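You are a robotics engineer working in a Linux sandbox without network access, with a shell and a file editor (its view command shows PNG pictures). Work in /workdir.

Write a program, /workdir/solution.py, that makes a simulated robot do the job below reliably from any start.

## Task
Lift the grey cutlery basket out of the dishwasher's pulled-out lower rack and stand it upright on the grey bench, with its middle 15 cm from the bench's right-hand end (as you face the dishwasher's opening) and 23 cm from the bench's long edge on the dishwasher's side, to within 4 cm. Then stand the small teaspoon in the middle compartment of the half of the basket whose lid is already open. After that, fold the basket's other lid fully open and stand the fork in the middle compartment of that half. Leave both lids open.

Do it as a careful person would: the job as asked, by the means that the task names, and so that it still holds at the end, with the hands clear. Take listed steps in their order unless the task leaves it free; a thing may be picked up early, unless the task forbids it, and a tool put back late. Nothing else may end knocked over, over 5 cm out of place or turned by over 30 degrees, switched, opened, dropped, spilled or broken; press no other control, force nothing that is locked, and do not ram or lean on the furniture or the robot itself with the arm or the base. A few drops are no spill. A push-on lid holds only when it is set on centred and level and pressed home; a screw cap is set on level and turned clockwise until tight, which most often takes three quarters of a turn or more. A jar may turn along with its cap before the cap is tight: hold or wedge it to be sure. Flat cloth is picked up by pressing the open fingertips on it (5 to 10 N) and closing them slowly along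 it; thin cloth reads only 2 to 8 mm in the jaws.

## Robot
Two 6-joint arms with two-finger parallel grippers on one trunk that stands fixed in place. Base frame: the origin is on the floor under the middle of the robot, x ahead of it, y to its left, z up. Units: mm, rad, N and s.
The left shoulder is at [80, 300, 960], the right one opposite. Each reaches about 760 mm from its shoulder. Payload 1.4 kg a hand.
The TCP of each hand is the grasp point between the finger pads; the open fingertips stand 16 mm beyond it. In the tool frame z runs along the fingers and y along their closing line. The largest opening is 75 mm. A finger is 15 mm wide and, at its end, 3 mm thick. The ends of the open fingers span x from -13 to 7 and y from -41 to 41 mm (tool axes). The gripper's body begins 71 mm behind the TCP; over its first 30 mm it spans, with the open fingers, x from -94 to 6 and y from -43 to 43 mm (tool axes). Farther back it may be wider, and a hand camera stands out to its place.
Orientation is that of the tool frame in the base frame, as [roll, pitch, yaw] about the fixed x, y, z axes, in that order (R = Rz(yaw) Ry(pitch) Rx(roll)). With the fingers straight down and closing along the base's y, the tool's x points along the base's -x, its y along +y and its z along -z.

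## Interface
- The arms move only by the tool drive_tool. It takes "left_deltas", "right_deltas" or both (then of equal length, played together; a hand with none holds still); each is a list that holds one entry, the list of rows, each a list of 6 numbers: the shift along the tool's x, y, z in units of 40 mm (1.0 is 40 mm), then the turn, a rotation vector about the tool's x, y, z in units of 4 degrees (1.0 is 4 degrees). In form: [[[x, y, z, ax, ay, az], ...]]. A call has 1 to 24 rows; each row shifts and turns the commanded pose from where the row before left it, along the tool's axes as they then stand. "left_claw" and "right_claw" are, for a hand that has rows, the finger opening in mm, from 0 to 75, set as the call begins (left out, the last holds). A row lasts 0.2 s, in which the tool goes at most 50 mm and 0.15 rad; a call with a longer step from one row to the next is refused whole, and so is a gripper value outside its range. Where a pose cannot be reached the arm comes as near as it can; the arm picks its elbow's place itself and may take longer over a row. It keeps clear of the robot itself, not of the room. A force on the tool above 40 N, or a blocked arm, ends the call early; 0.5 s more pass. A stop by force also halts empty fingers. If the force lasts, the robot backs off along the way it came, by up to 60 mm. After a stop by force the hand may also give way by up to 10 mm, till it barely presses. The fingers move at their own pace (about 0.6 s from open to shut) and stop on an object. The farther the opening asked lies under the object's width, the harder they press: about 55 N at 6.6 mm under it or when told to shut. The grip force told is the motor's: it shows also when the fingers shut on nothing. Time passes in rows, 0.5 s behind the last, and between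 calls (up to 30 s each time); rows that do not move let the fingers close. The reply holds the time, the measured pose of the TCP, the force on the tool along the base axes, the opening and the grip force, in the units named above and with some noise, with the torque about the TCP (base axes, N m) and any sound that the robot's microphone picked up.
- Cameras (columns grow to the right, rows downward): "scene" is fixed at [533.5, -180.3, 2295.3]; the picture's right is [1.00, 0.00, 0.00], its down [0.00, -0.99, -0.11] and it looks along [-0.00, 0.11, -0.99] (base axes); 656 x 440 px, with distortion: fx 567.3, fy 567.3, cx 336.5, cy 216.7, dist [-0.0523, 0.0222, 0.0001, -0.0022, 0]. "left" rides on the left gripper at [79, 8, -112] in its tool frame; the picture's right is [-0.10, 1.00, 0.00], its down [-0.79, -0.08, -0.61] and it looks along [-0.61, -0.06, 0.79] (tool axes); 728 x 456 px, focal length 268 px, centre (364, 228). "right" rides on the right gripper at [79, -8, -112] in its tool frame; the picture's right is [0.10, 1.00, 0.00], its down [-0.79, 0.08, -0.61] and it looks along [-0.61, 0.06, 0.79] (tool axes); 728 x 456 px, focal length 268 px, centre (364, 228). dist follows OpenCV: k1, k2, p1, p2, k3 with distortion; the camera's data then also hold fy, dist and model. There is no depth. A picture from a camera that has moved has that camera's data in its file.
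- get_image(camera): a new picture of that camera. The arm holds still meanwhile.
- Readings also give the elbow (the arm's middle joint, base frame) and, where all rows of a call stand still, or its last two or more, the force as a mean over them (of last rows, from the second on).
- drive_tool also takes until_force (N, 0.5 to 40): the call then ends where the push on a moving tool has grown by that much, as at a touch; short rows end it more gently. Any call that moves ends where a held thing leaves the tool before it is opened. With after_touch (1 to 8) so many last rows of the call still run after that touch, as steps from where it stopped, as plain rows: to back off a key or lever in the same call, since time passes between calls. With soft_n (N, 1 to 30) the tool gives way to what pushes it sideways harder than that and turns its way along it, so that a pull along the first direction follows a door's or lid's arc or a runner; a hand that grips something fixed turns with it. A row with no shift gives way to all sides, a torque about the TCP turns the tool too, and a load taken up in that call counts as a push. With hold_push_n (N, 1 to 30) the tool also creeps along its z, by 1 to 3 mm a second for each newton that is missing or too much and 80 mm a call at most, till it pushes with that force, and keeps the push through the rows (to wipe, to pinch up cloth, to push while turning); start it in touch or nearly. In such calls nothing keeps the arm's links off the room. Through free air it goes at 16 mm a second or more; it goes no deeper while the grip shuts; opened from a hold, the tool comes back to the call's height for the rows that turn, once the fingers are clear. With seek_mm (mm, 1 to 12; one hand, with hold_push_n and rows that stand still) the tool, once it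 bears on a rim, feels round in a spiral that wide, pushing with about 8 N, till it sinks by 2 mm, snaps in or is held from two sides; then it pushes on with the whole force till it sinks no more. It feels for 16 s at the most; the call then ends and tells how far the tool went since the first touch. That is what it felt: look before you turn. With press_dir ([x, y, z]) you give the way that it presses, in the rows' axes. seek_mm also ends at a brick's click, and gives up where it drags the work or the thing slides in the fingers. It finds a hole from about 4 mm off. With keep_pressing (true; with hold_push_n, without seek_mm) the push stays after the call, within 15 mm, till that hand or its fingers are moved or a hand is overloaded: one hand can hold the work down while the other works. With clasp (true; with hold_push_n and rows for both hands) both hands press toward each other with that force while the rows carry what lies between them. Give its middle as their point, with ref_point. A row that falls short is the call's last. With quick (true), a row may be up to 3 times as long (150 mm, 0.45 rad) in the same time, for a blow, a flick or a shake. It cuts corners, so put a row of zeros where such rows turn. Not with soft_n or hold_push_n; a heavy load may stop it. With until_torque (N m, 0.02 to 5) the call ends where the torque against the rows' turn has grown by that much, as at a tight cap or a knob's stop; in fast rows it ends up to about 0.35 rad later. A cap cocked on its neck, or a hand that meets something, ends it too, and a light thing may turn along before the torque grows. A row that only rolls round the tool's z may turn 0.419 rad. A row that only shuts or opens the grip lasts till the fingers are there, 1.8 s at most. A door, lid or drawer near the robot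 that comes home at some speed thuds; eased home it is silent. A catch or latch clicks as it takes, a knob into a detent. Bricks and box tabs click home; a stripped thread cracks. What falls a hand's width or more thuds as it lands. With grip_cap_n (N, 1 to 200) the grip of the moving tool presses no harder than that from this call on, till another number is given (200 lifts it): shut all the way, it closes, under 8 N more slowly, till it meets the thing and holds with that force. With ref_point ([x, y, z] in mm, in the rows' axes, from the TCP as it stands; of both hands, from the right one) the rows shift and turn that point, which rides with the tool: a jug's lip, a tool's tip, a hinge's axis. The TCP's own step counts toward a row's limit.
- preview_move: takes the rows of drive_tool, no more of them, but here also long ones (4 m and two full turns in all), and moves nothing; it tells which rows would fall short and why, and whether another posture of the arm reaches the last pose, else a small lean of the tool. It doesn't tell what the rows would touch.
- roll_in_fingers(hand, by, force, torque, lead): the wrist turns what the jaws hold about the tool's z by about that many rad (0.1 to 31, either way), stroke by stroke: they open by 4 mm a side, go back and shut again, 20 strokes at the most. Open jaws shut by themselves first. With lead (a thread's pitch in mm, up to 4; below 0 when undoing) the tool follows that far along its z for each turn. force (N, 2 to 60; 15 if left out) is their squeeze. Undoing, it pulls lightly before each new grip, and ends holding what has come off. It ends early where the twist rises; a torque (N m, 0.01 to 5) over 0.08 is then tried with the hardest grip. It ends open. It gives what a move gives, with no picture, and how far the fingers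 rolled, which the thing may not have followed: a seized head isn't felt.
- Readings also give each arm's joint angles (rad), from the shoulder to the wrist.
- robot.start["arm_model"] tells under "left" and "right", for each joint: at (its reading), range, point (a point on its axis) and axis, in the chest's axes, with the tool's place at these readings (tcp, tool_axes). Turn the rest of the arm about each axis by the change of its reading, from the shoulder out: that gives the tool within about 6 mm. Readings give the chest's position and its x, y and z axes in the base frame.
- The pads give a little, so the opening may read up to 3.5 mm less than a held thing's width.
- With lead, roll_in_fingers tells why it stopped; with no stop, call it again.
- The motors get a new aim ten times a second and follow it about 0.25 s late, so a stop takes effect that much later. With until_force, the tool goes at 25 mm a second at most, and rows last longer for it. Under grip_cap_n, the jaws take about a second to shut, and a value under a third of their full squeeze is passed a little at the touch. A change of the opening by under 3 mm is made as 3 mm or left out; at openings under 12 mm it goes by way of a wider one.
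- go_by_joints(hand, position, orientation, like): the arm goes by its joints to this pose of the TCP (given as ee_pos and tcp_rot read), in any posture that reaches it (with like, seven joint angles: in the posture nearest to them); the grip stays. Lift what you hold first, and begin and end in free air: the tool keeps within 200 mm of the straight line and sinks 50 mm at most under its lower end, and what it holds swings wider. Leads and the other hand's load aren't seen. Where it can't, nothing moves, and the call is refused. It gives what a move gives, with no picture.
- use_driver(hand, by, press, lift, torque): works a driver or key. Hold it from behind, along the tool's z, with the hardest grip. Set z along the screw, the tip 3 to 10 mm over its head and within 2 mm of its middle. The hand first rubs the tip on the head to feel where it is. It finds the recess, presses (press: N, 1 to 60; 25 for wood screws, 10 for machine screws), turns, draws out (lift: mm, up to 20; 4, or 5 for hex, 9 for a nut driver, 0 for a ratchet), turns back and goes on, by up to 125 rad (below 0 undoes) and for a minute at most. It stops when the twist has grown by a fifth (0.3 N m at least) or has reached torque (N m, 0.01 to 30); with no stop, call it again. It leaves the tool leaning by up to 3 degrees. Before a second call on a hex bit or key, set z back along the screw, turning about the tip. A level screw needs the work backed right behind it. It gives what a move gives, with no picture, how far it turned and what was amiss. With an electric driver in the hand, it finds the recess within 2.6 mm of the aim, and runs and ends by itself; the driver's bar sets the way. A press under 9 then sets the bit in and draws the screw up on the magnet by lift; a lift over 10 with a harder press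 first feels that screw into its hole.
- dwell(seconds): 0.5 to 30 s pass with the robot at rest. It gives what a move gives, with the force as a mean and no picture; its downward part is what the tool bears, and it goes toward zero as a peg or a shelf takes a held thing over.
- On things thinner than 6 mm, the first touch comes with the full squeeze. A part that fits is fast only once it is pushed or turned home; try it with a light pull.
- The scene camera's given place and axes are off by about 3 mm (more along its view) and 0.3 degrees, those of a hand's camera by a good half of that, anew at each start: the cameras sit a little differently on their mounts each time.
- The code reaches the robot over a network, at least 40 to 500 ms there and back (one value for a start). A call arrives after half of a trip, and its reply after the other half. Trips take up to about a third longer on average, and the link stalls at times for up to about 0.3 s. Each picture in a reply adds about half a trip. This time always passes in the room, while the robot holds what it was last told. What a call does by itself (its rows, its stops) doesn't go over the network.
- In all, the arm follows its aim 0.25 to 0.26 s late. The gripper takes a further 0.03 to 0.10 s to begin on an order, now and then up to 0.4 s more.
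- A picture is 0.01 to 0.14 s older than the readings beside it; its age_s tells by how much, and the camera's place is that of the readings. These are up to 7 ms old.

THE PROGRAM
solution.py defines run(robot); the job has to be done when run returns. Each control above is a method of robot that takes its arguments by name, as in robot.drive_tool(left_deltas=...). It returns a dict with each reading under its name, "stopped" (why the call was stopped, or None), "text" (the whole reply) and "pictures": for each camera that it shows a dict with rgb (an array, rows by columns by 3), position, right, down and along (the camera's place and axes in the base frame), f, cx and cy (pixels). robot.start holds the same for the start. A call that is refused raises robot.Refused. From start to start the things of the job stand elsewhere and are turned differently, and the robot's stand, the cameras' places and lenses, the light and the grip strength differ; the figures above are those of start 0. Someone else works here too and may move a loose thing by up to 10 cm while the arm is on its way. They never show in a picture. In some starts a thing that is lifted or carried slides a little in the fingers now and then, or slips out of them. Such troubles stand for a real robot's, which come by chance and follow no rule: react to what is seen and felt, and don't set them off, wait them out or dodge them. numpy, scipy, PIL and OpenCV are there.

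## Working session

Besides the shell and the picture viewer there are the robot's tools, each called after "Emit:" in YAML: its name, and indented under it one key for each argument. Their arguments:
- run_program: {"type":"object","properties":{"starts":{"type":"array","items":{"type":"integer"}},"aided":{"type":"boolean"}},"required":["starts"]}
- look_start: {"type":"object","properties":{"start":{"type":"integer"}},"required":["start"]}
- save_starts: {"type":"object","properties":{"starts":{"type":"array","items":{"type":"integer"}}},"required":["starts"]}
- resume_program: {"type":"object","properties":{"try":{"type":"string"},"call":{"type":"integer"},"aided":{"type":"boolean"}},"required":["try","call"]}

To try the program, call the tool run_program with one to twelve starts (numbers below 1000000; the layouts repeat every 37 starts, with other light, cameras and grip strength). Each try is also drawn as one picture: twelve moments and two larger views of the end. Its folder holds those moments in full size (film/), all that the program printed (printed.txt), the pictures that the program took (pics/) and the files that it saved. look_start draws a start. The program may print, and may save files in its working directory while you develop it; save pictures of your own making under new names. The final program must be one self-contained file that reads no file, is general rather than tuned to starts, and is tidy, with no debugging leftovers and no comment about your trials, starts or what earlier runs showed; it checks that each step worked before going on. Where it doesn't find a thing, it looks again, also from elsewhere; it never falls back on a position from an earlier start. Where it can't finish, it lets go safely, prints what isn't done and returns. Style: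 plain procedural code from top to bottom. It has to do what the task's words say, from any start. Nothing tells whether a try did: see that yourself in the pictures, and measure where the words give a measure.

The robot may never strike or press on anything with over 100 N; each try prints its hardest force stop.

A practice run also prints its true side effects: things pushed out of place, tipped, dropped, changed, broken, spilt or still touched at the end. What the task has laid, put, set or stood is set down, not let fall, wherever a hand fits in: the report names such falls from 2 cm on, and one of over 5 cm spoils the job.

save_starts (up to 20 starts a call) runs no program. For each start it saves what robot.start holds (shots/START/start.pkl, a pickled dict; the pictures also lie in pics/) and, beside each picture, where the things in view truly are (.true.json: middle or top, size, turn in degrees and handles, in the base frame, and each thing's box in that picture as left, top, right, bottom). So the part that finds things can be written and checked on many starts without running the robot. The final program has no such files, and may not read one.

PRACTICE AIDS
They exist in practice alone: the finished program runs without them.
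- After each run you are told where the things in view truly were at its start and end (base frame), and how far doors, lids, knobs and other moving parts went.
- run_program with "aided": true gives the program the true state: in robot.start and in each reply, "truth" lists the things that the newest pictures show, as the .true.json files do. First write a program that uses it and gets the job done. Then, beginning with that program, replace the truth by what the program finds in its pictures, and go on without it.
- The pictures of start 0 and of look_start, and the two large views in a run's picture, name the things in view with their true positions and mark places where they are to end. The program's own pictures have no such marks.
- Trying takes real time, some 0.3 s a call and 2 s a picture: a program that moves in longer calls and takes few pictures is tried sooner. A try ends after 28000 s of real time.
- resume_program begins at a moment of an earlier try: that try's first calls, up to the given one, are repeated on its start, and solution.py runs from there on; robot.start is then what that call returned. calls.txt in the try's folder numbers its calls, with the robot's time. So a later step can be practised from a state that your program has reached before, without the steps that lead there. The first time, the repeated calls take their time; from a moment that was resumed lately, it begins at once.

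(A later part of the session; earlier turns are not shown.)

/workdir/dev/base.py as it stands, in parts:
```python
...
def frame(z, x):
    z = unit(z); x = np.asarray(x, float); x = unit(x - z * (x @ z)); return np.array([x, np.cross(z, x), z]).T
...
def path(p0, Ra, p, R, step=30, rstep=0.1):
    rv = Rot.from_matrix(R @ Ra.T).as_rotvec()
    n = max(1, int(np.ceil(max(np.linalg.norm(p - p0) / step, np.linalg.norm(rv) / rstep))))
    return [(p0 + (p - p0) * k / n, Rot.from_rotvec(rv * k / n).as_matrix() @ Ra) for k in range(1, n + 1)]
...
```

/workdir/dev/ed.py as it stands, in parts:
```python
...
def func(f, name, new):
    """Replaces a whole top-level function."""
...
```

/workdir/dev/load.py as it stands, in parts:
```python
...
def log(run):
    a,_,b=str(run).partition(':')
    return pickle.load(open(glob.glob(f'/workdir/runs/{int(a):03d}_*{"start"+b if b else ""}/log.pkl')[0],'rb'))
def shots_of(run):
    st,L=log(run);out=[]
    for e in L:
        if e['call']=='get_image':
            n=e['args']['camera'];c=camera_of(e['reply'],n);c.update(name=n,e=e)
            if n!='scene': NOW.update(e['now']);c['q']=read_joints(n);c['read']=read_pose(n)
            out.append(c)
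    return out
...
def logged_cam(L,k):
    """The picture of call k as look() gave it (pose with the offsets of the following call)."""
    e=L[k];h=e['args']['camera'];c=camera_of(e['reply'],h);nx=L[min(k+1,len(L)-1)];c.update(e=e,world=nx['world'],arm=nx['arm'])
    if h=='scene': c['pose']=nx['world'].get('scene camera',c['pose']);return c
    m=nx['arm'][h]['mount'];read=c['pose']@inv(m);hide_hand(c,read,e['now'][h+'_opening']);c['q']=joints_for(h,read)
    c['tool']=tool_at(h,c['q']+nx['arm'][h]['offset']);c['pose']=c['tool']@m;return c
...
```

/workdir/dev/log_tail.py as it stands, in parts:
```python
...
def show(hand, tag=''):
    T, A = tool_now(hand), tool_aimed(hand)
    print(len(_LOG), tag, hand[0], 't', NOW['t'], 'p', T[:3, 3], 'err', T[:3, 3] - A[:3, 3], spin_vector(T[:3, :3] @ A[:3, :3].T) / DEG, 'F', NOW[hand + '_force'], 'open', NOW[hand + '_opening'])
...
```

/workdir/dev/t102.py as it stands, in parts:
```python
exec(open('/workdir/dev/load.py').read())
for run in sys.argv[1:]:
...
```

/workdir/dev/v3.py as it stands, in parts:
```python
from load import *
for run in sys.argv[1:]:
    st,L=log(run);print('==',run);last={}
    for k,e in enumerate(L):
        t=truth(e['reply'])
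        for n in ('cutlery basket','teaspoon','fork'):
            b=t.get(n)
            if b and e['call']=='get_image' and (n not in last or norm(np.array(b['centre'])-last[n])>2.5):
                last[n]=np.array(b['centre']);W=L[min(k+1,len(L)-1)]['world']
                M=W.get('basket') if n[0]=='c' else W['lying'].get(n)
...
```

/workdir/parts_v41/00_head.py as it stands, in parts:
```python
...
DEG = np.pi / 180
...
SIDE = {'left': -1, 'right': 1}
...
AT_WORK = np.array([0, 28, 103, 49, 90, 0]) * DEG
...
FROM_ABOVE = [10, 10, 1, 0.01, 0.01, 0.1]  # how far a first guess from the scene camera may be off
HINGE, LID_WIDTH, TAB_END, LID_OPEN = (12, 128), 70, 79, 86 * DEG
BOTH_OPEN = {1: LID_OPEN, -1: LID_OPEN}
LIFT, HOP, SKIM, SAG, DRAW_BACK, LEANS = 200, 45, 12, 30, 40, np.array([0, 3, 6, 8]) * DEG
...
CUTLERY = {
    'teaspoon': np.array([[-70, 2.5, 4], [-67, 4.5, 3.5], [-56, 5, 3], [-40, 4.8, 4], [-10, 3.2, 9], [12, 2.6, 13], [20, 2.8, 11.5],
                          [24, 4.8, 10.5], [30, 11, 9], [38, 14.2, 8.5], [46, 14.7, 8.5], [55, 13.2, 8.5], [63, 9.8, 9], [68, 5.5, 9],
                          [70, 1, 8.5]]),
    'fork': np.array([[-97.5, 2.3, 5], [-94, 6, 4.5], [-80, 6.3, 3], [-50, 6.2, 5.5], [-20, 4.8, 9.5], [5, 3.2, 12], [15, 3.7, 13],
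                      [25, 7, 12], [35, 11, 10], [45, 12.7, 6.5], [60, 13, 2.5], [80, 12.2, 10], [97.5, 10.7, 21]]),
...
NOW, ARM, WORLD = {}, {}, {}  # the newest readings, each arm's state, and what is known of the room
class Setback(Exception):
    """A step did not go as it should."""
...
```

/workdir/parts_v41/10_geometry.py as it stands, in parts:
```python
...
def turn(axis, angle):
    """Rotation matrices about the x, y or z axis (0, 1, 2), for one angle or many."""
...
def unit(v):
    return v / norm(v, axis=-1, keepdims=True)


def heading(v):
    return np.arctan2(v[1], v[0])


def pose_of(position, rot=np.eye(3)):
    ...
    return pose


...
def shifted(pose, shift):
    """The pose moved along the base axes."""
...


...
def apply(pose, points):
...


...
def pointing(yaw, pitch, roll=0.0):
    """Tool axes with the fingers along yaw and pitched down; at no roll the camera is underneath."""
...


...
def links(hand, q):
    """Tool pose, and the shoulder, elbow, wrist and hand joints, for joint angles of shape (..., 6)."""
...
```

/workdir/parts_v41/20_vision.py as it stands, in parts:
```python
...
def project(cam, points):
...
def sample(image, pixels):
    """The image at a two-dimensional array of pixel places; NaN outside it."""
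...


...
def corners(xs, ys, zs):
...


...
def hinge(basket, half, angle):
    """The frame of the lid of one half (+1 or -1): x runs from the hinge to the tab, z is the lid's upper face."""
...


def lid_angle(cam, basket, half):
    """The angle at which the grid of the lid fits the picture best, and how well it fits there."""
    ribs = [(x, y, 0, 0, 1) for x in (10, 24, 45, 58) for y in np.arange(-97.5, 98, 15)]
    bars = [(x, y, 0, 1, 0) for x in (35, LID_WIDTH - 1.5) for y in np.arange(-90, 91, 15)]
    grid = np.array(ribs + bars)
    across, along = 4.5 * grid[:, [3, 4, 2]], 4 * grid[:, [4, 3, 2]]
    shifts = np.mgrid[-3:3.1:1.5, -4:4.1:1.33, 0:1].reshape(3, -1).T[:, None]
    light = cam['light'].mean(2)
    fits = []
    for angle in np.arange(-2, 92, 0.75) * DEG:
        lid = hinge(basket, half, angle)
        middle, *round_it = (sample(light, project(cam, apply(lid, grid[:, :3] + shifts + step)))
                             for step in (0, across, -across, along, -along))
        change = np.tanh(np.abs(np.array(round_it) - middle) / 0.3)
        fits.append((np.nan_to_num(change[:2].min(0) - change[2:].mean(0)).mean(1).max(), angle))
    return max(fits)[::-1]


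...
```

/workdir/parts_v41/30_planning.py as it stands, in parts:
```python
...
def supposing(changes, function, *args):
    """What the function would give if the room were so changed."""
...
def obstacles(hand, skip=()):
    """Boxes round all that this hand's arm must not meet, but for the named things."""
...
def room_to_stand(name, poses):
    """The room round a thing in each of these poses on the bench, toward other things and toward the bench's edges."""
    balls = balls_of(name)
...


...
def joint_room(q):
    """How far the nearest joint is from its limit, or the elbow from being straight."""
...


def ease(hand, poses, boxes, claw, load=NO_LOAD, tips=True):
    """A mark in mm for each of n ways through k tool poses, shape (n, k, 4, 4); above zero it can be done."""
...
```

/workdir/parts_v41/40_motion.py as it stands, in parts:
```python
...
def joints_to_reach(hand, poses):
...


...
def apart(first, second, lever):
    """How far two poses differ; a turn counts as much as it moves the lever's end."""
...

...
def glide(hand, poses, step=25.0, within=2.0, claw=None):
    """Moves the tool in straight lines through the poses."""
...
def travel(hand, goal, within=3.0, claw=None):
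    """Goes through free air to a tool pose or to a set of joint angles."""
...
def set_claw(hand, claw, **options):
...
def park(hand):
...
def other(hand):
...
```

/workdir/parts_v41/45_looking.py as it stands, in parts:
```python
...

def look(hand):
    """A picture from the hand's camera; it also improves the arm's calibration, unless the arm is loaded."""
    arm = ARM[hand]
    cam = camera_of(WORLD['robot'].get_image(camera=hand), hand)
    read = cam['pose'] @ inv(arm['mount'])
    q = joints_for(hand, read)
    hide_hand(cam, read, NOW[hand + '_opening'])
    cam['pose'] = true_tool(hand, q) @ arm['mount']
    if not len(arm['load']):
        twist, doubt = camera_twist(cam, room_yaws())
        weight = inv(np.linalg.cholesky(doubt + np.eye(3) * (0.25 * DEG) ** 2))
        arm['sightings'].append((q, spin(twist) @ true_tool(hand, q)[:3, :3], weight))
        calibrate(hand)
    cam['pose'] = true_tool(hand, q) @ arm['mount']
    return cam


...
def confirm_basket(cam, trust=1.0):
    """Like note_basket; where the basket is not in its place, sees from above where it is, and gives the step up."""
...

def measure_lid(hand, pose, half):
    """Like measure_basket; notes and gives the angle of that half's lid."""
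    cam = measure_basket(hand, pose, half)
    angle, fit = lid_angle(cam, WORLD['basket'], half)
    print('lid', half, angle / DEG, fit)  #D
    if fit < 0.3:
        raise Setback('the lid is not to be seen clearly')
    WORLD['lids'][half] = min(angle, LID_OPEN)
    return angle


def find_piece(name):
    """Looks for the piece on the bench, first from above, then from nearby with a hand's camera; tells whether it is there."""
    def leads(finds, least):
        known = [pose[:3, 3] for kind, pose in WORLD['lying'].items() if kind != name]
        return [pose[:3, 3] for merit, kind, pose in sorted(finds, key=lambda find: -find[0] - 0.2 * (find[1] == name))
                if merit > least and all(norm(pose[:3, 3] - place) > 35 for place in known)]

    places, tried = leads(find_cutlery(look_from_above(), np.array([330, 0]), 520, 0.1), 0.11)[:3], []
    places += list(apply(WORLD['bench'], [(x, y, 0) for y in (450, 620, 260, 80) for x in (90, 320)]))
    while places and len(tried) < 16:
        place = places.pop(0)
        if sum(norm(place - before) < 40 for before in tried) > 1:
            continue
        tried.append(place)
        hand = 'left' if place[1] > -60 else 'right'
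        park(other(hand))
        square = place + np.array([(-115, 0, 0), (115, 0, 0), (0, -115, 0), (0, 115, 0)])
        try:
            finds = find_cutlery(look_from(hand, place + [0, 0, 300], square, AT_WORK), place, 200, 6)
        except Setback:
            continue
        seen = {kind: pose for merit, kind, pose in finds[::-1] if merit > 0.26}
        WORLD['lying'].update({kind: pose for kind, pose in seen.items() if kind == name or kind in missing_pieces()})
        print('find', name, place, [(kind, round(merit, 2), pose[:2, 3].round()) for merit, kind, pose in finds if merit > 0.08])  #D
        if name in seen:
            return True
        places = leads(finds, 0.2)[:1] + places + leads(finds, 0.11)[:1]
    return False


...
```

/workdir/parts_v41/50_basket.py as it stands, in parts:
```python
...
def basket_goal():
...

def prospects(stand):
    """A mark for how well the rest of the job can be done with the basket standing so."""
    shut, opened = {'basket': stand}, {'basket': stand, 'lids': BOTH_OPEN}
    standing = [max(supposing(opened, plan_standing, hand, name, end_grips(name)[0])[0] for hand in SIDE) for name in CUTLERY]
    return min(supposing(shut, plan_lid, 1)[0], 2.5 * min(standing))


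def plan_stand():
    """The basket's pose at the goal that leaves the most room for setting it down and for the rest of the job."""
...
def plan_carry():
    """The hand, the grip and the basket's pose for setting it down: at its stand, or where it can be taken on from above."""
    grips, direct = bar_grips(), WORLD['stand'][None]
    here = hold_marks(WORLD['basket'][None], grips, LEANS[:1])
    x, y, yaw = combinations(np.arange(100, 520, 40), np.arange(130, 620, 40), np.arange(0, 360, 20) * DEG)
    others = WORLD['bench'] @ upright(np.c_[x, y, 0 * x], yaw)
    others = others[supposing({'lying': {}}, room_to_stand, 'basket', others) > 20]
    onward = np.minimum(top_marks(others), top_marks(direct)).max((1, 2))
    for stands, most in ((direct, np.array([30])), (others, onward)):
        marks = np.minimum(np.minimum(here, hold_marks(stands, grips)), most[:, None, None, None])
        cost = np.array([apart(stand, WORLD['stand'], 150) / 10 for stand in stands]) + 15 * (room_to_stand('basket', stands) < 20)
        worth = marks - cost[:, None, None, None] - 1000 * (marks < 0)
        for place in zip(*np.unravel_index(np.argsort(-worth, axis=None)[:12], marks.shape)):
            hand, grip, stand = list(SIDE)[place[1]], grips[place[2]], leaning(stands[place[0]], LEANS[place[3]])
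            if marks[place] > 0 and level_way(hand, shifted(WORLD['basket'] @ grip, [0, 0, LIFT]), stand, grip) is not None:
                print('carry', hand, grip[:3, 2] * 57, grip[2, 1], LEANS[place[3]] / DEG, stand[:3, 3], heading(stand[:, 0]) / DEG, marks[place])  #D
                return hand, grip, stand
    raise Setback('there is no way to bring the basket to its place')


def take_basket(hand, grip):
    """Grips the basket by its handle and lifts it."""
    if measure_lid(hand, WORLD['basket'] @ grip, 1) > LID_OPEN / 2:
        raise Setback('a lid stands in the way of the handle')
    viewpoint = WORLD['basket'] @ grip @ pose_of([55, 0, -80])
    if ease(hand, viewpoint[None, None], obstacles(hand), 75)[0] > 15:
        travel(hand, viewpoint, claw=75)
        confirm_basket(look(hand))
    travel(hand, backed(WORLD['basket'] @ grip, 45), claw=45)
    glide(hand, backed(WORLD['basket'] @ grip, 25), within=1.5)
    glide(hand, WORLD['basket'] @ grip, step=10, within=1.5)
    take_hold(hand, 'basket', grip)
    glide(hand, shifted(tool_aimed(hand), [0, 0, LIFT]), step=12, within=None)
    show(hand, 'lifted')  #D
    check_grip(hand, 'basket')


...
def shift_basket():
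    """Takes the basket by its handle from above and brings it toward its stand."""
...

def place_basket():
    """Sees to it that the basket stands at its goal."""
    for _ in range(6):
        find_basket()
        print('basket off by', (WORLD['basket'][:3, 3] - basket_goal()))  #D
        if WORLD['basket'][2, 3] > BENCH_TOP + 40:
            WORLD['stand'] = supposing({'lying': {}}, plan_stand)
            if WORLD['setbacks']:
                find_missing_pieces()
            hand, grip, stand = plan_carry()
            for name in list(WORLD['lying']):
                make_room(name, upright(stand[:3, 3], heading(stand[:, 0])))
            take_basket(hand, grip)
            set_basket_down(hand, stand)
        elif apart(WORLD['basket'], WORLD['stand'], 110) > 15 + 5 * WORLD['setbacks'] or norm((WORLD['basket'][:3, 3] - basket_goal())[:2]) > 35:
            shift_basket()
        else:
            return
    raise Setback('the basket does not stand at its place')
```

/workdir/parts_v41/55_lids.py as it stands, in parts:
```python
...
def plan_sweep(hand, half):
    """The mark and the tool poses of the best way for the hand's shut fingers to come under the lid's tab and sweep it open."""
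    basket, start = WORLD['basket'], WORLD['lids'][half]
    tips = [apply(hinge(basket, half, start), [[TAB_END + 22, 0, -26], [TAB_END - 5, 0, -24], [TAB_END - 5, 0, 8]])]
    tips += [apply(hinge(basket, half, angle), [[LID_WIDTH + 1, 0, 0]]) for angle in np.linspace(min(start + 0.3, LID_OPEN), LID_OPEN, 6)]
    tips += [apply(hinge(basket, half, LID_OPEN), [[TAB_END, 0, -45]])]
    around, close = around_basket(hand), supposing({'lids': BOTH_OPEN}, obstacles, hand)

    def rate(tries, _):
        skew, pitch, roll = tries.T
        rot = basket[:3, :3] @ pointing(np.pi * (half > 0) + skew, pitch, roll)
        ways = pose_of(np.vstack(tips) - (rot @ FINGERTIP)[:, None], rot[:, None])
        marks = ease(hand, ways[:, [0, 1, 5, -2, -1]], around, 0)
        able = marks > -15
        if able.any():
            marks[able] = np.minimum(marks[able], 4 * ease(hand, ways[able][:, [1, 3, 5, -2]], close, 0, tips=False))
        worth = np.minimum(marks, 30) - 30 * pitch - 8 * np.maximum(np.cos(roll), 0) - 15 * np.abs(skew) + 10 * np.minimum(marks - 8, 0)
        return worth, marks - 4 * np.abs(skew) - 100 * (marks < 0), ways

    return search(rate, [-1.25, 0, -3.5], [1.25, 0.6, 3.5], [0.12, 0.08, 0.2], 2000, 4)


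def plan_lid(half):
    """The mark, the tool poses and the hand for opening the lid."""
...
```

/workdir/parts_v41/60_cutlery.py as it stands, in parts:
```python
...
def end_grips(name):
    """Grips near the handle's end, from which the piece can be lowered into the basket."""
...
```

View /workdir/view/a.png

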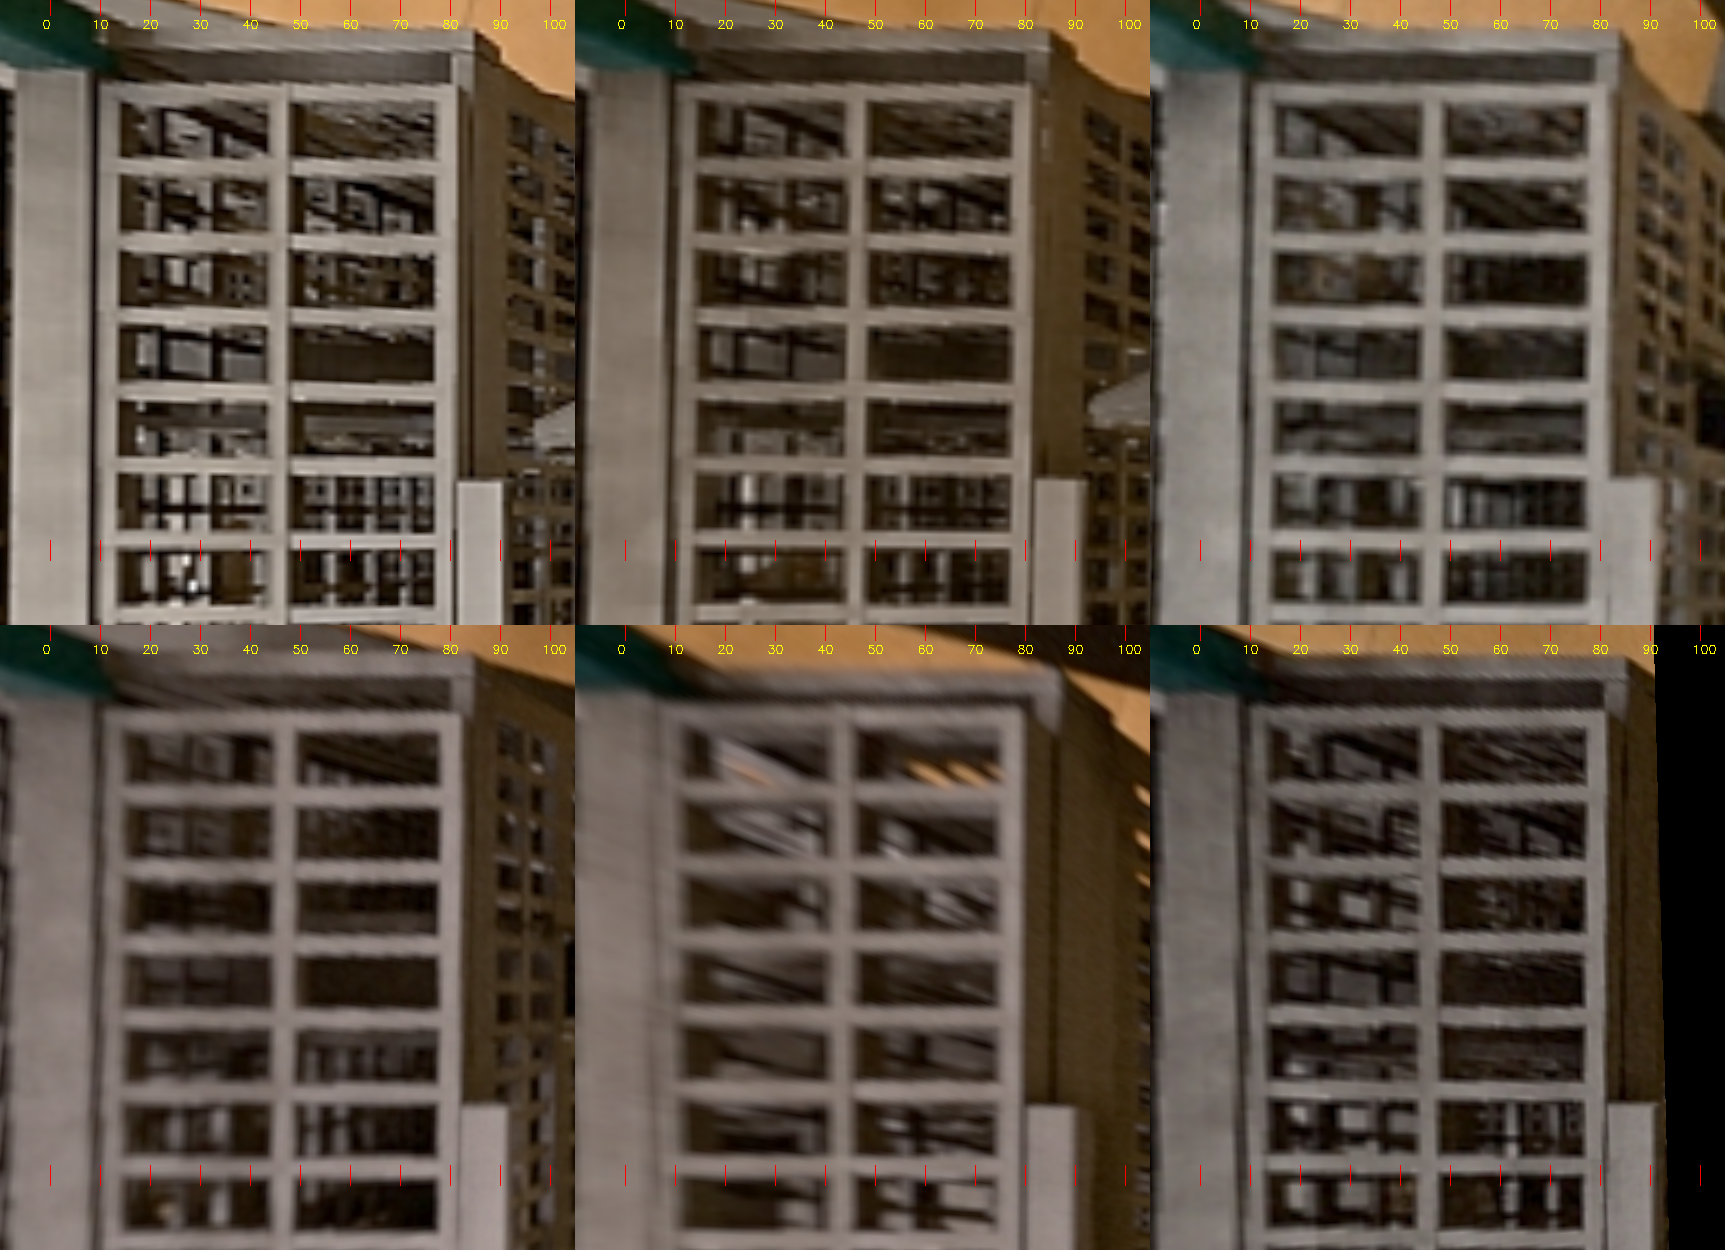

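```bash
cd /workdir; export OMP_NUM_THREADS=1 OPENBLAS_NUM_THREADS=1; for s in 43 46; do echo == $s; grep -B3 -A6 "does not see" runs/041_start$s/printed.txt | cut -c1-170; python3 dev/v3.py 41:$s | grep basket | head -8 | cut -c1-200; done; echo == 60; cut -c1-170 runs/041_start60/printed.txt | grep -v "^basket off\|foot\|options" | head -120
```

```text
== 43
basket off by [-7.   5.3 -0.1]
basket off by [-7.   5.3 -0. ]
basket seen [-11.4 -63.8   3.3] [ 67.6 -16.6  23. ]
Setback: the left hand does not see the basket where it was
   at call 51 t 111.9 ['open_lid', 'measure_lid', 'measure_basket', 'confirm_basket']
basket off by [-18.2 -83.4  -0. ]
shift 5 5 27.395277334996045 right [  0. -35. 205.] [ 0.   0.2 -1. ] room 15.760101318359375 [332.7 -91.3 722. ]
basket seen [ 2.1 -3.3 -8.1] [ 92.4 -89.8  23. ]
61 at bar r t 131.9 p [ 280.6 -181.8  922.2] err [1.4 0.3 0.2] [ 0.  -0.2 -0.1] F [-0.4, -0.1, 3.3] open 50.1
62 holds r t 133.6 p [ 279.9 -182.6  921.7] err [ 0.7 -0.5 -0.4] [-0.3 -0.1 -0.1] F [1.0, 0.1, 2.6] open 18.8
3 scene get_bearings/survey/look_from_above cutlery basket [696.0, -286.0, 946.0] 165.0 0 model (array([ 697.9, -289.1,  836.9]), np.float64(165.0))
28 scene place_basket/set_basket_down/sight_held_basket cutlery basket [327.0, -76.0, 1034.0] -104.0 8 model (array([ 704.2, -293.4,  837.2]), np.float64(164.6))
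31 scene place_basket/set_basket_down/sight_held_basket cutlery basket [328.0, -76.0, 953.0] -103.0 8 model (array([ 704.2, -293.4,  837.2]), np.float64(164.6))
47 scene place_basket/find_basket/look_from_above cutlery basket [325.0, -99.0, 819.0] -104.0 0 model (array([ 327.7, -100. ,  709.9]), np.float64(-104.4))
50 left measure_lid/measure_basket/look_from cutlery basket [312.0, -185.0, 820.0] -104.0 0 model (array([ 327.7, -100. ,  710. ]), np.float64(-104.3))
51 scene measure_lid/measure_basket/confirm_basket cutlery basket [311.0, -188.0, 819.0] -104.0 0 model (array([ 316.4, -188.7,  710. ]), np.float64(-104.4))
78 scene place_basket/find_basket/look_from_above cutlery basket [330.0, -82.0, 819.0] -105.0 0 model (array([331.8, -82.9, 710. ]), np.float64(-105.9))
116 scene place_basket/find_basket/look_from_above teaspoon [406.0, 210.0, 717.0] -86.0 0 model (array([411.3, 204.3, 710. ]), np.float64(-85.3))
== 46
basket off by [ 5.6  9.8 -0.1]
basket off by [ 5.5  9.9 -0.1]
basket seen None [  4.5 -11.    2. ]
Setback: the left hand does not see the basket where it was
   at call 57 t 123.6 ['open_lid', 'measure_lid', 'measure_basket', 'confirm_basket']
basket off by [-13.2 -62.9   0. ]
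shift 5 5 27.395277334996045 right [  0. -35. 205.] [ 0.   0.2 -1. ] room 15.331202964007389 [333.3 -33.3 722. ]
basket seen [-3.8 -8.2  5.5] [ 74.9 -93.1  24. ]
66 at bar r t 142.7 p [ 278.6 -114.1  936.5] err [-0.1 -1.2  0.8] [-0.1  0.1 -0.1] F [-0.5, 1.3, 1.8] open 50.2
67 holds r t 144.2 p [ 279.5 -113.   935.3] err [ 0.8 -0.1 -0.4] [ 0.1 -0.2 -0.2] F [-1.8, -0.3, 0.6] open 18.6
3 scene get_bearings/survey/look_from_above cutlery basket [696.0, -236.0, 946.0] 165.0 0 model (array([ 695.2, -234.2,  837.1]), np.float64(164.9))
29 scene place_basket/set_basket_down/sight_held_basket cutlery basket [339.0, -28.0, 1020.0] -104.0 10 model (array([ 695.4, -232.9,  840.5]), np.float64(164.3))
32 scene place_basket/set_basket_down/sight_held_basket cutlery basket [328.0, -38.0, 944.0] -105.0 10 model (array([ 695.4, -232.9,  840.5]), np.float64(164.3))
52 scene place_basket/find_basket/look_from_above cutlery basket [337.0, -43.0, 819.0] -103.0 0 model (array([340.9, -41.5, 709.9]), np.float64(-102.7))
56 left measure_lid/measure_basket/look_from cutlery basket [321.0, -119.0, 819.0] -103.0 0 model (array([340.8, -41.5, 709.9]), np.float64(-102.5))
81 scene place_basket/find_basket/look_from_above cutlery basket [332.0, -45.0, 819.0] -104.0 0 model (array([336.1, -43.1, 709.9]), np.float64(-104.2))
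108 left poise_piece/measure_basket/look_from teaspoon [344.0, 75.0, 951.0] 83.0 55 model None
110 left put_in_basket/poise_piece/sight_held_piece teaspoon [347.0, 27.0, 944.0] 61.0 86 model None
== 60
find teaspoon [ 547.6 -154.7  710. ] [('teaspoon', np.float64(0.39), array([ 544., -145.])), ('teaspoon', np.float64(0.14), array([408.,  -6.]))]
find fork [420.2  10.5 710. ] [('fork', np.float64(0.4), array([423.,  12.])), ('fork', np.float64(0.16), array([ 565., -129.]))]
stand [ 248.8 -280.9  710. ] 0.09999999999999377 worth 4.644805908203125 4.644805908203125 1
carry right [-56.1   9.9   0. ] 1.0 8.0 [ 439.8 -144.3  710. ] -85.00000000000004 19.2964001621743
room for teaspoon 36.0 36.0 -14.7771
early relay teaspoon 35.973838806152344 right [ 644.9 -278.6  710. ] 165.0 [-0.7  0.  -0.7] 0.0
teaspoon seen [ 530.1 -136.8  712.8] -121.38160839854251
teaspoon tracked [ 527.4 -135.7  712.8] -121.46381514145727 0.009079441511090735
Setback: the teaspoon is not where it was
   at call 23 t 67.6 ['place_basket', 'make_room', 'pick_up']
stand [ 248.8 -280.9  710. ] 0.09999999999999377 worth 4.644805908203125 4.644805908203125 1
find teaspoon [478.9 -97.6 710. ] [('teaspoon', np.float64(0.37), array([471., -89.])), ('teaspoon', np.float64(0.08), array([397., -62.]))]
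carry right [-57.   0.   0.] 1.0 6.0 [ 468.1 -116.   710. ] -105.0 23.01983642578125
room for fork 34.11861038208008 36.0 -29.893005
early relay fork 19.831896628607062 right [ 602.5 -321.   710. ] -45.000000000000014 [ 0.4  0.  -0.9] 0.0
fork seen [411.3  18.8 715.1] 75.4745972398893
fork tracked [412.3  17.6 715.9] 75.14600175658619 0.28947472286511233
48 touch r t 113.4 p [403.3 -16.  727.6] err [-0.2  0.   5.6] [-0.3  0.   0. ] F [-0.2, -1.4, 6.2] open 49.9
sits [-33.6   0.1  11.6] [-34.7   0.   16.1] 8.1
in hand 0.73 [ 4.6  2.  -0.4] [-0.4 -0.   0.2]
room for teaspoon 36.0 36.0 -21.153076
early relay teaspoon 6.5 left [517.6  18.4 710. ] -45.000000000000014 [ 0.4  0.  -0.9] 45.0
teaspoon seen [ 477.5 -102.7  709.6] -125.33561102264927
teaspoon tracked [478.2 -99.7 709.9] -121.38940820154836 0.524818476513621
88 touch l t 165.7 p [492.8 -72.3 730.2] err [ 3.9 -3.4 14.2] [-0.7 -0.9  0.3] F [2.3, -1.6, 3.7] open 49.9
Setback: the left hand does not hold the teaspoon: it is 1.7 mm open
   at call 89 t 167.1 ['place_basket', 'make_room', 'pick_up', 'take_hold', 'check_grip']
stand [ 248.8 -280.9  710. ] 0.09999999999999377 worth 4.644805908203125 4.644805908203125 1
find teaspoon [ 478.9 -102.8  710. ] [('teaspoon', np.float64(0.41), array([475., -97.]))]
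carry right [-57.   0.   0.] 1.0 6.0 [ 468.1 -116.   710. ] -105.0 23.0108642578125
room for fork 29.62094615475688 29.62094615475688 31.2453
room for teaspoon 36.0 36.0 -23.722473
early relay teaspoon 8.0 right [ 687.3 -236.2  710. ] -15.000000000000018 [ 0.6  0.  -0.8] 29.999999999999996
teaspoon seen [475.7 -97.9 713.7] -90.63061586463816
teaspoon tracked [473.8 -88.1 715.1] -88.94364333327796 0.381739689661035
116 touch r t 222.8 p [469.4 -27.5 727.5] err [ 2.4  2.8 10.9] [ 0.6 -0.9 -0.1] F [-5.4, -6.1, 3.8] open 49.9
Setback: the right hand does not hold the teaspoon: it is 0.0 mm open
   at call 117 t 224.3 ['place_basket', 'make_room', 'pick_up', 'take_hold', 'check_grip']
stand [ 248.8 -280.9  710. ] 0.09999999999999377 worth 4.644805908203125 4.644805908203125 1
find teaspoon [ 479.6 -124.7  710. ] [('teaspoon', np.float64(0.43), array([ 475., -121.]))]
carry right [-57.   0.   0.] -1.0 3.0 [ 468.1 -116.   710. ] -105.0 23.00250244140625
room for fork 29.76275453754132 29.76275453754132 31.2453
room for teaspoon 36.0 36.0 -26.951233
early relay teaspoon 6.5 right [ 644.9 -193.8  710. ] -45.000000000000014 [ 0.6  0.  -0.8] 45.0
teaspoon seen [ 471.5 -118.4  717.5] -96.32726855429925
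teaspoon tracked [ 472.1 -119.   716. ] -96.31156366129875 0.4013757266479606
144 touch r t 275.3 p [474.9 -65.4 727.7] err [1.6 0.9 6.9] [-0.  -0.1  0.2] F [-4.9, -4.0, 4.0] open 49.9
Setback: the right hand does not hold the teaspoon: it is 0.0 mm open
   at call 145 t 276.8 ['place_basket', 'make_room', 'pick_up', 'take_hold', 'check_grip']
stand [ 248.8 -280.9  710. ] 0.09999999999999377 worth 4.644805908203125 4.644805908203125 1
find teaspoon [ 510.5 -129.6  710. ] [('teaspoon', np.float64(0.39), array([ 507., -127.]))]
carry right [-57.   0.   0.] 1.0 8.0 [ 355.  -172.5  710. ] -125.00000000000003 21.62241959042722
room for fork 29.699746358021656 29.699746358021656 79.20236
room for teaspoon 36.0 36.0 25.395155
basket seen [-7.3 -4.1  5.2] [ 73.1 -62.7  24. ]
lid 1 1.75 0.72392255
165 lifted r t 327.8 p [ 355.9 -688.5 1224.1] err [  2.4  -0.9 -31.4] [ 4.7  3.  -0.1] F [-2.9, 4.4, -7.8] open 13.3
held miss [ 4.3 -0.9 -0. ] -0.6368831238552027
held miss [-1.1  0.3 -0. ] 0.21731540295025406
184 touch r t 352.8 p [ 363.3 -153.1  929.7] err [-1.3  0.1  7.2] [1.7 1.3 0.7] F [-1.4, -0.8, 6.1] open 13.3
185 righted r t 355.0 p [ 349.6 -177.9  924.1] err [ 2.4  0.3 10.7] [2.4 0.8 0.7] F [2.0, 0.8, 4.3] open 13.6
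187 let go r t 357.4 p [ 350.2 -177.9  925.5] err [0.6 0.  1.4] [0.3 0.1 0.4] F [-1.3, 1.1, 1.0] open 36.2
shift 25 28 22.9827880859375 right [  0.  35. 205.] [ 0.   0.2 -1. ] room 4.644805908203125 [ 289.3 -247.8  722. ]
basket seen [-11.1  -4.9   1.6] [  85.9 -152.3   24. ]
198 at bar r t 379.2 p [ 362.7 -202.6  931.9] err [-0.  -1.4  0.2] [-0.3  0.  -0.2] F [-0.3, 0.3, 1.5] open 50.2
199 holds r t 380.6 p [ 365.9 -201.   931.7] err [3.1 0.2 0.1] [ 0.4 -0.6 -0.3] F [0.2, 0.7, 0.9] open 18.6
201 hop r t 383.2 p [ 362.7 -201.2  975.4] err [-0.  -0.  -1.3] [-0.1  0.1  0.2] F [-3.3, -1.5, -7.2] open 18.6
202 carried r t 384.9 p [ 396.  -174.2  979.1] err [0.2 0.8 2.2] [-0.1 -0.3 -0.3] F [-7.6, -5.3, -7.1] open 18.6
203 carried r t 386.5 p [ 413.  -159.   978.8] err [0.4 0.3 1.9] [ 0.2 -0.  -0.4] F [-5.3, -1.6, -5.5] open 18.6
204 carried r t 389.1 p [ 402.4 -158.9  976.5] err [ 1.4  1.9 -0.4] [ 0.5 -0.1 -0.1] F [5.9, 2.7, -0.7] open 18.6
205 carried r t 391.7 p [ 358.2 -179.4  978.3] err [1.1 3.6 1.4] [ 0.7 -0.1  0.2] F [5.4, 2.7, 0.1] open 18.6
207 carried r t 395.1 p [ 286.3 -223.   943.8] err [-0.3  1.6 -0. ] [ 0.3  0.3 -0.2] F [3.7, 2.3, -1.5] open 18.6
212 touch 1.1 r t 399.0 p [ 285.2 -224.4  933.1] err [-1.4  0.2  5.3] [ 0.4  0.1 -0.2] F [4.0, 3.1, 4.8] open 18.6
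shift 4 4 27.395277334996045 right [  0.  35. 205.] [ 0.   0.2 -1. ] room 4.644805908203125 [ 248.8 -280.9  722. ]
basket seen [-5.7  9.1  7. ] [ 49.4 -24.7  23. ]
223 at bar r t 418.6 p [ 285.1 -216.7  938. ] err [ 1.6 -0.7  0.7] [ 0.1 -0.1  0.3] F [-0.3, -2.3, 2.7] open 49.6
224 holds r t 420.2 p [ 284.9 -216.6  937.4] err [ 1.4 -0.6  0.1] [ 0.1  0.  -0.1] F [1.0, -0.9, 0.4] open 18.6
226 hop r t 421.9 p [ 284.3 -215.9  949.3] err [ 0.7  0.1 -0. ] [ 0.   0.2 -0. ] F [-1.0, 0.2, -4.8] open 18.6
227 carried r t 424.2 p [ 243.2 -241.8  950.4] err [0.2 0.8 1.1] [0.2 0.1 0.2] F [4.3, 3.7, 0.5] open 18.6
232 touch 1.1 r t 428.1 p [ 243.7 -241.3  938.5] err [0.6 1.3 5.3] [ 0.3 -0.3  0.3] F [3.6, 1.1, 5.2] open 18.6
basket seen [-10.7   3.1   7.6] [ 67.  -82.5  24. ]
lid -1 88.0 0.39386293
teaspoon seen [ 507.1 -123.1  712.3] -53.20239210445731
teaspoon tracked [ 503.3 -124.5  711.5] -52.50654660199205 0.4335555959268731
269 touch r t 483.5 p [471.3 -79.2 727.2] err [ 1.1  2.1 10.8] [-0.1 -0.4  0.1] F [-6.4, -6.7, 5.6] open 49.6
sits [-54.7   3.3  15.8] [-54.5   0.   18.9] 7.5
in hand 0.5 [-1.2 -2.4  0.3] [-0.6 -0.1 -0.2]
basket seen [-12.1   2.3   6. ] [ 54.7 -90.4  24. ]
in hand 0.24 [-10.7  -0.9   0.4] [-0.6 -0.1 -1.8]
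basket seen [ 7.1  6.6 -8. ] [89.8 -9.2 18. ]
standing 0.5288388729095459 [-50.9  21.8 138.2] 0
standing 4.126476764678955 [-52.1  20.  144.9] 1
basket seen [ 3.1 -0.3 -3.6] [91.5  4.5 18. ]
285 touch [-50.5  -7.7  40.2] 38 r t 509.8 p [ 191.8 -253.4  871.2] err [0. 0. 0.] [0. 0. 0.] F [0.0, -0.8, 1.2] open 7.5
Setback: the teaspoon is not on the floor of its compartment
   at call 285 t 509.8 ['stand_piece', 'put_in_basket', 'lower_piece']
find teaspoon [ 513.9 -126.6  710. ] [('teaspoon', np.float64(0.38), array([ 510., -122.]))]
teaspoon seen [ 509.1 -121.6  711.8] -53.02186504230562
teaspoon tracked [ 507.3 -122.4  711.6] -52.17262525463785 0.41768481320640594
330 touch r t 599.2 p [474.3 -78.9 727.1] err [0.4 0.6 6.6] [ 0.  -0.1  0. ] F [-3.9, -4.4, 3.3] open 49.6
sits [-54.4   4.1  15.8] [-54.5   0.   18.9] 7.5
in hand 0.55 [-1.8 -3.6  0.3] [-0.3 -0.1 -1.3]
basket seen [-11.4   1.6   7.2] [ 49.9 -86.5  23. ]
in hand 0.37 [0.2 0.3 0.2] [-0.2 -0.  -0. ]
basket seen [ 6.3  7.3 -9. ] [88.2 -6.6 18. ]
standing 1.5074920654296875 [-49.2  23.3 136.7] 0
standing 1.374053955078125 [-49.2  17.5 135. ] 1
standing 1.94744873046875 [-48.9  19.5 135.6] 2
basket seen [ 1.6 -1.3 -2.7] [85.8  3.3 18. ]
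350 touch [-46.5  -6.5  14.1] 39 r t 628.9 p [ 196.7 -255.2  846.1] err [0. 0. 0.] [0. 0. 0.] F [-0.3, 0.6, 2.9] open 7.5
basket seen [-3.3 -1.2  0.3] [90.5 74.9 24. ]
lid 1 -0.5 0.7977601
lid plan 8.463462673510218 left [-32.2 -46.2  -9. ]
369 swept l t 668.4 p [ 276.9 -265.   907.8] err [ 2.1  0.8 -1. ] [ 0.1 -0.   0.5] F [5.9, -6.5, -2.7] open 0.0
basket seen [2.1 0.8 5.5] [ 96.1 -70.5  24. ]
lid 1 31.0 0.13045356
Setback: the lid is not to be seen clearly
   at call 376 t 688.3 ['open_lid', 'measure_lid']
basket seen [3.9 3.7 2.9] [89.5 97.9 24. ]
lid 1 90.25 0.4794916
```

```bash
cd /workdir; export OMP_NUM_THREADS=1 OPENBLAS_NUM_THREADS=1; python3 - <<'E'
import sys;sys.path.insert(0,'/workdir/dev');from ed import *
func('20','lid_angle','''def grid_fits(cam, lid, shifts):
    """How well the grid of a lid fits the picture, for each of the shifts in the lid's frame."""
    ribs = [(x, y, 0, 0, 1) for x in (10, 24, 45, 58) for y in np.arange(-97.5, 98, 15)]
    bars = [(x, y, 0, 1, 0) for x in (34.3, 67.3) for y in np.arange(-90, 91, 15)]
    grid, light = np.array(ribs + bars), cam['light'].mean(2)
    across, along = 4.5 * grid[:, [3, 4, 2]], 4 * grid[:, [4, 3, 2]]
    middle, *round_it = (sample(light, project(cam, apply(lid, grid[:, :3] + shifts[:, None] + step)))
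                         for step in (0, across, -across, along, -along))
    change = np.tanh(np.abs(np.array(round_it) - middle) / 0.3)
    return np.nan_to_num(change[:2].min(0) - change[2:].mean(0)).mean(1)


def lid_angle(cam, basket, half):
    """The angle at which the grid of the lid fits the picture best, and how well it fits there."""
    shifts = corners(np.linspace(-3, 3, 5), np.linspace(-4, 4, 7), [0])
    return max((grid_fits(cam, hinge(basket, half, angle), shifts).max(), angle) for angle in np.arange(-2, 92, 0.75) * DEG)[::-1]


def lid_shift(cam, lid):
    """How far a lid that is seen from above lies from the given pose; nothing if its grid does not show clearly."""
    shifts = corners(np.arange(-17, 18), np.arange(-7, 8), np.arange(-14, 15))
    fits = grid_fits(cam, lid, shifts + [0, 0, LID_THICKNESS / 2])
    weights = np.maximum(fits - 0.85 * fits.max(), 0)
    print('lid shift', fits.max(), weights @ shifts / weights.sum(), np.sqrt(weights @ (shifts - weights @ shifts / weights.sum()) ** 2 / weights.sum()))  #D
    return lid[:3, :3] @ np.average(shifts, 0, weights) if fits.max() > 0.55 else np.zeros(3)
''')
sub('00',"HINGE, LID_WIDTH, TAB_END, LID_OPEN = (12, 128), 70, 79, 86 * DEG\n","HINGE, LID_WIDTH, LID_THICKNESS, TAB_END = (12, 128), 70, 3.4, 79\nLID_OPEN, LID_NEARLY_OPEN = 86 * DEG, 79 * DEG\n")
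func('45','look_from','''def viewpoint(hand, eye, points, near):
    """The cost and the tool's pose for a picture of the points from about the given place, in a posture like the near one."""
    mount, random, count = ARM[hand]['mount'], np.random.default_rng(len(ARM[hand]['sightings']) + WORLD['setbacks']), 6000
    eyes = eye + random.normal(size=(count, 3)) * random.uniform(10, 90, (count, 1))
    way = unit(points.mean(0) - eyes)
    rot = pointing(heading(way.T), -np.arcsin(way[:, 2]), random.uniform(-np.pi, np.pi, count)) @ turn(1, random.uniform(0.1, 0.4, count))
    poses = pose_of(eyes - rot @ mount[:3, 3], rot)
    x, y, z = np.moveaxis((points - eyes[:, None]) @ rot @ mount[:3, :3], -1, 0)
    outside = np.maximum(np.maximum(np.abs(x / z) - 1.1, np.abs(y / z + 0.47) - 0.3), 0).max(1)
    q, stray = joints_to_reach(hand, poses), norm(eyes - eye, axis=1) / 70
    unlike = np.nan_to_num(norm(q - (near if np.isfinite(near).all() else AT_WORK), axis=1))
    cost = stray + stray ** 2 / 2 + unlike + 50 * outside + 200 * (joint_room(q) < 4 * DEG)
    likely = np.argsort(cost)[:500]
    room = ease(hand, poses[likely, None], obstacles(hand), ARM[hand]['claw'], ARM[hand]['load'])
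    cost = cost[likely] + np.maximum(35 - room, 0) / 6 + 200 * (room < 15)
    return cost.min(), poses[likely[cost.argmin()]]


def look_from(hand, eye, points, near):
    cost, pose = viewpoint(hand, eye, points, near)
    if cost > 200:
        raise Setback('the %s arm finds no place to look from' % hand)
    travel(hand, pose, within=None)
    return look(hand)
''')
func('45','measure_basket','''def side_view(half):
    """A place from which to look at one half of the basket, and the points that should be in the picture."""
    points = [(x, y, z) for x, z in ((0, 215), (half * 75, 128)) for y in (-115, 115)]
    eye = np.array([(200, 0, 300), (240, 50, 260), (180, -50, 370)])[WORLD['setbacks'] % 3] * [half, 1, 1]
    return apply(WORLD['basket'], eye), apply(WORLD['basket'], points)


def measure_basket(hand, pose, half=None):
    """Measures the basket from the side of one half, with the camera of a hand that is bound for the pose; gives the picture."""
    half = half or np.sign(apply(inv(WORLD['basket']), links(hand, AT_WORK)[1])[0])
    cam = look_from(hand, *side_view(half), joints_to_reach(hand, pose))
    confirm_basket(cam)
    return cam
''')
func('45','measure_lid','''def measure_lid(hand, pose, half):
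    """Like measure_basket; notes the angle of that half's lid."""
    cam = measure_basket(hand, pose, half)
    angle, fit = lid_angle(cam, WORLD['basket'], half)
    print('lid', half, angle / DEG, fit, apply(inv(WORLD['basket']), cam['pose'][:3, 3]))  #D
    if fit < 0.3:
        raise Setback('the lid is not to be seen clearly')
    WORLD['lids'][half] = min(angle, LID_OPEN) * (angle > 5 * DEG)


def is_open(half):
    return WORLD['lids'][half] > LID_NEARLY_OPEN
''')
sub('50','''    if measure_lid(hand, WORLD['basket'] @ grip, 1) > LID_OPEN / 2:
        raise Setback('a lid stands in the way of the handle')
    viewpoint = WORLD['basket'] @ grip @ pose_of([55, 0, -80])
    if ease(hand, viewpoint[None, None], obstacles(hand), 75)[0] > 15:
        travel(hand, viewpoint, claw=75)
''','''    park(other(hand))
    measure_lid(hand, WORLD['basket'] @ grip, 1)
    if WORLD['lids'][1] > LID_OPEN / 2:
        raise Setback('a lid stands in the way of the handle')
    nearby = WORLD['basket'] @ grip @ pose_of([55, 0, -80])
    if ease(hand, nearby[None, None], obstacles(hand), 75)[0] > 15:
        travel(hand, nearby, claw=75)
''')
func('50','prospects','''def prospects(stand):
    """A mark for how well the rest of the job can be done with the basket standing so."""
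    marks = [supposing({'basket': stand}, plan_lid, half)[0] for half in (1, -1) if not is_open(half)]
    for name in set(CUTLERY) - set(WORLD['standing']):
        ways = [supposing({'basket': stand, 'lids': BOTH_OPEN}, plan_standing, hand, name, end_grips(name)[0]) for hand in SIDE]
        marks.append(2.5 * max(mark for mark, _ in ways))
    return min(marks, default=30)
''')
sub('50',"15 * (room_to_stand('basket', stands) < 20)","40 * (room_to_stand('basket', stands) < 14)")
sub('50','''def place_basket():''','''def stands_well():
    """Whether the basket is near enough to its goal, and either as planned or so that the rest of the job is easy."""
    off = norm((WORLD['basket'][:3, 3] - basket_goal())[:2])
    as_planned = apart(WORLD['basket'], WORLD['stand'], 110) < 15 + 5 * WORLD['setbacks']
    return off < 35 and as_planned or off < 29 and prospects(WORLD['basket']) > 18


def place_basket():''')
sub('50','''        elif apart(WORLD['basket'], WORLD['stand'], 110) > 15 + 5 * WORLD['setbacks'] or norm((WORLD['basket'][:3, 3] - basket_goal())[:2]) > 35:
            shift_basket()
        else:
            return
''','''        elif stands_well():
            return
        else:
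            shift_basket()
''')
sub('55',"[TAB_END - 5, 0, -24], [TAB_END - 5, 0, 8]","[TAB_END - 6, 0, -25], [TAB_END - 6, 0, 8]")
func('55','open_lid','''def sweep_lid(half):
    """Measures the lid, and sweeps it open; the last picture is taken from just in front of its tab."""
    _, way, hand = plan_lid(half)
    measure_lid(hand, way[0], half)
    if is_open(half):
        return
    mark, way = plan_sweep(hand, half)
    print('lid plan', mark, hand, (inv(WORLD['basket']) @ way[0])[:3, 2] * 57, way[0][2, 0])  #D
    if mark < -20:
        raise Setback('the lid is out of reach')
    set_claw(hand, 0)
    travel(hand, way[0], within=1.5)
    lid = hinge(WORLD['basket'], half, WORLD['lids'][half])
    way = shifted(way, lid_shift(look(hand, calibrating=False), lid))
    glide(hand, way[1], step=8, within=1.5)
    glide(hand, way[2:-1], step=6, within=None)
    show(hand, 'swept')  #D
    WORLD['lids'][half] = LID_OPEN
    glide(hand, way[-1], step=12, within=None)


def open_lid(half):
    """Sees to it that the lid of the half stands fully open."""
    for _ in range(6):
        place_basket()
        if is_open(half):
            (_, pose), hand = min(((viewpoint(hand, *side_view(half), AT_WORK), hand) for hand in SIDE), key=lambda option: option[0][0])
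            measure_lid(hand, pose, half)
            if is_open(half):
                return
        else:
            sweep_lid(half)
    raise Setback('the lid is not fully open')
''')
sub('45','''def look(hand):
    """A picture from the hand's camera; it also improves the arm's calibration, unless the arm is loaded."""''','''def look(hand):
    """A picture from the hand's camera; it also improves the arm's calibration, unless the arm is loaded."""''')
sub('55',"look(hand, calibrating=False)","look(hand)")
E
cat > dev/t132.py <<'E'
from load import *
import load
for d in sorted(glob.glob('/workdir/runs/041_*/log.pkl')):
    st,L=pickle.load(open(d,'rb'));name=d.split('/')[-2];out=[]
    for k,e in enumerate(L):
        if e['call']=='get_image' and 'measure_lid' in e['where'] and e['args']['camera']!='scene':
            c=logged_cam(L,k);B=c['world']['basket'];half=int(np.sign(apply(inv(B),c['pose'][:3,3])[0]))
            a,f=lid_angle(c,B,half);out.append('%d:%.0f/%.2f'%(half,a/DEG,f))
    print(name,' '.join(out));print('      old',' '.join('%s:%.0f/%.2f'%(l.split()[1],float(l.split()[2]),float(l.split()[3])) for l in open(d.replace('log.pkl','printed.txt')) if l.startswith('lid ') and 'plan' not in l))
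E
python3 dev/t132.py
```

```text
041_start1078 1:1/0.77 -1:92/0.80 1:0/0.86 1:86/0.57 1:85/0.49 -1:92/0.69
      old 1:2/0.75 -1:91/0.80 1:0/0.86 1:89/0.57 1:85/0.49 -1:92/0.71
041_start1079 1:2/0.73 -1:92/0.77 1:1/0.82 1:85/0.66 1:86/0.50 -1:89/0.84
      old 1:2/0.71 -1:91/0.76 1:1/0.81 1:86/0.64 1:86/0.51 -1:90/0.83
041_start1083 1:1/0.82 -1:90/0.80 1:0/0.86 1:88/0.64 1:86/0.52 -1:90/0.76
      old 1:2/0.81 -1:89/0.77 1:0/0.87 1:88/0.62 1:85/0.53 -1:90/0.74
041_start1090 1:2/0.77 -1:90/0.69 1:-1/0.83 1:2/0.77 1:2/0.75 1:-0/0.85 1:81/0.41
      old 1:2/0.78 -1:92/0.69 1:-0/0.83 1:2/0.74 1:1/0.75 1:1/0.86 1:81/0.43
041_start133 1:-0/0.84 -1:88/0.37 1:-1/0.79 1:88/0.75 1:89/0.61 -1:92/0.28 1:85/0.43 -1:92/0.36
      old 1:1/0.84 -1:86/0.36 1:-1/0.79 1:88/0.74 1:88/0.56 -1:92/0.26 1:90/0.42 -1:90/0.33
041_start134 1:2/0.74 1:92/0.13 1:7/0.31 1:60/0.09 1:27/0.08 1:8/0.14
      old 1:2/0.73
041_start43 1:0/0.78 -1:12/0.12 -1:92/0.55 1:0/0.79 1:86/0.53 1:86/0.41 -1:91/0.77
      old 1:1/0.76 -1:92/0.56 1:0/0.79 1:86/0.53 1:87/0.41 -1:90/0.75
041_start46 1:1/0.73 -1:-1/0.16 -1:91/0.74 1:2/0.75 1:86/0.53 1:87/0.43 -1:91/0.69
      old 1:1/0.71 -1:92/0.70 1:2/0.75 1:86/0.53 1:86/0.46 -1:90/0.67
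041_start59 1:-0/0.84 -1:88/0.67 1:-0/0.66 -1:85/0.03 1:90/0.38 1:2/0.18 1:89/0.57 -1:24/0.10 1:1/0.10 1:16/0.10 1:89/0.54 -1:88/0.55
      old 1:1/0.84 -1:89/0.67 1:-0/0.63 1:-1/0.42 1:86/0.40 1:2/0.17 1:86/0.54 -1:32/0.10 1:2/0.08 1:2/0.10 1:89/0.52 -1:86/0.54
041_start60 1:2/0.71 -1:90/0.39 1:0/0.79 1:20/0.13 1:87/0.49 1:1/0.11
      old 1:2/0.72 -1:88/0.39 1:-0/0.80 1:31/0.13 1:90/0.48 1:1/0.11
041_start96 1:-0/0.80 -1:89/0.52 1:0/0.78 1:90/0.57 1:86/0.62 -1:88/0.60
      old 1:1/0.76 -1:88/0.54 1:-0/0.79 1:88/0.54 1:86/0.62 -1:89/0.59
041_start97 1:0/0.80 -1:89/0.58 1:-0/0.71 1:86/0.57 1:86/0.77 -1:87/0.62
      old 1:1/0.79 -1:88/0.57 1:1/0.70 1:86/0.57 1:86/0.75 -1:88/0.60
```

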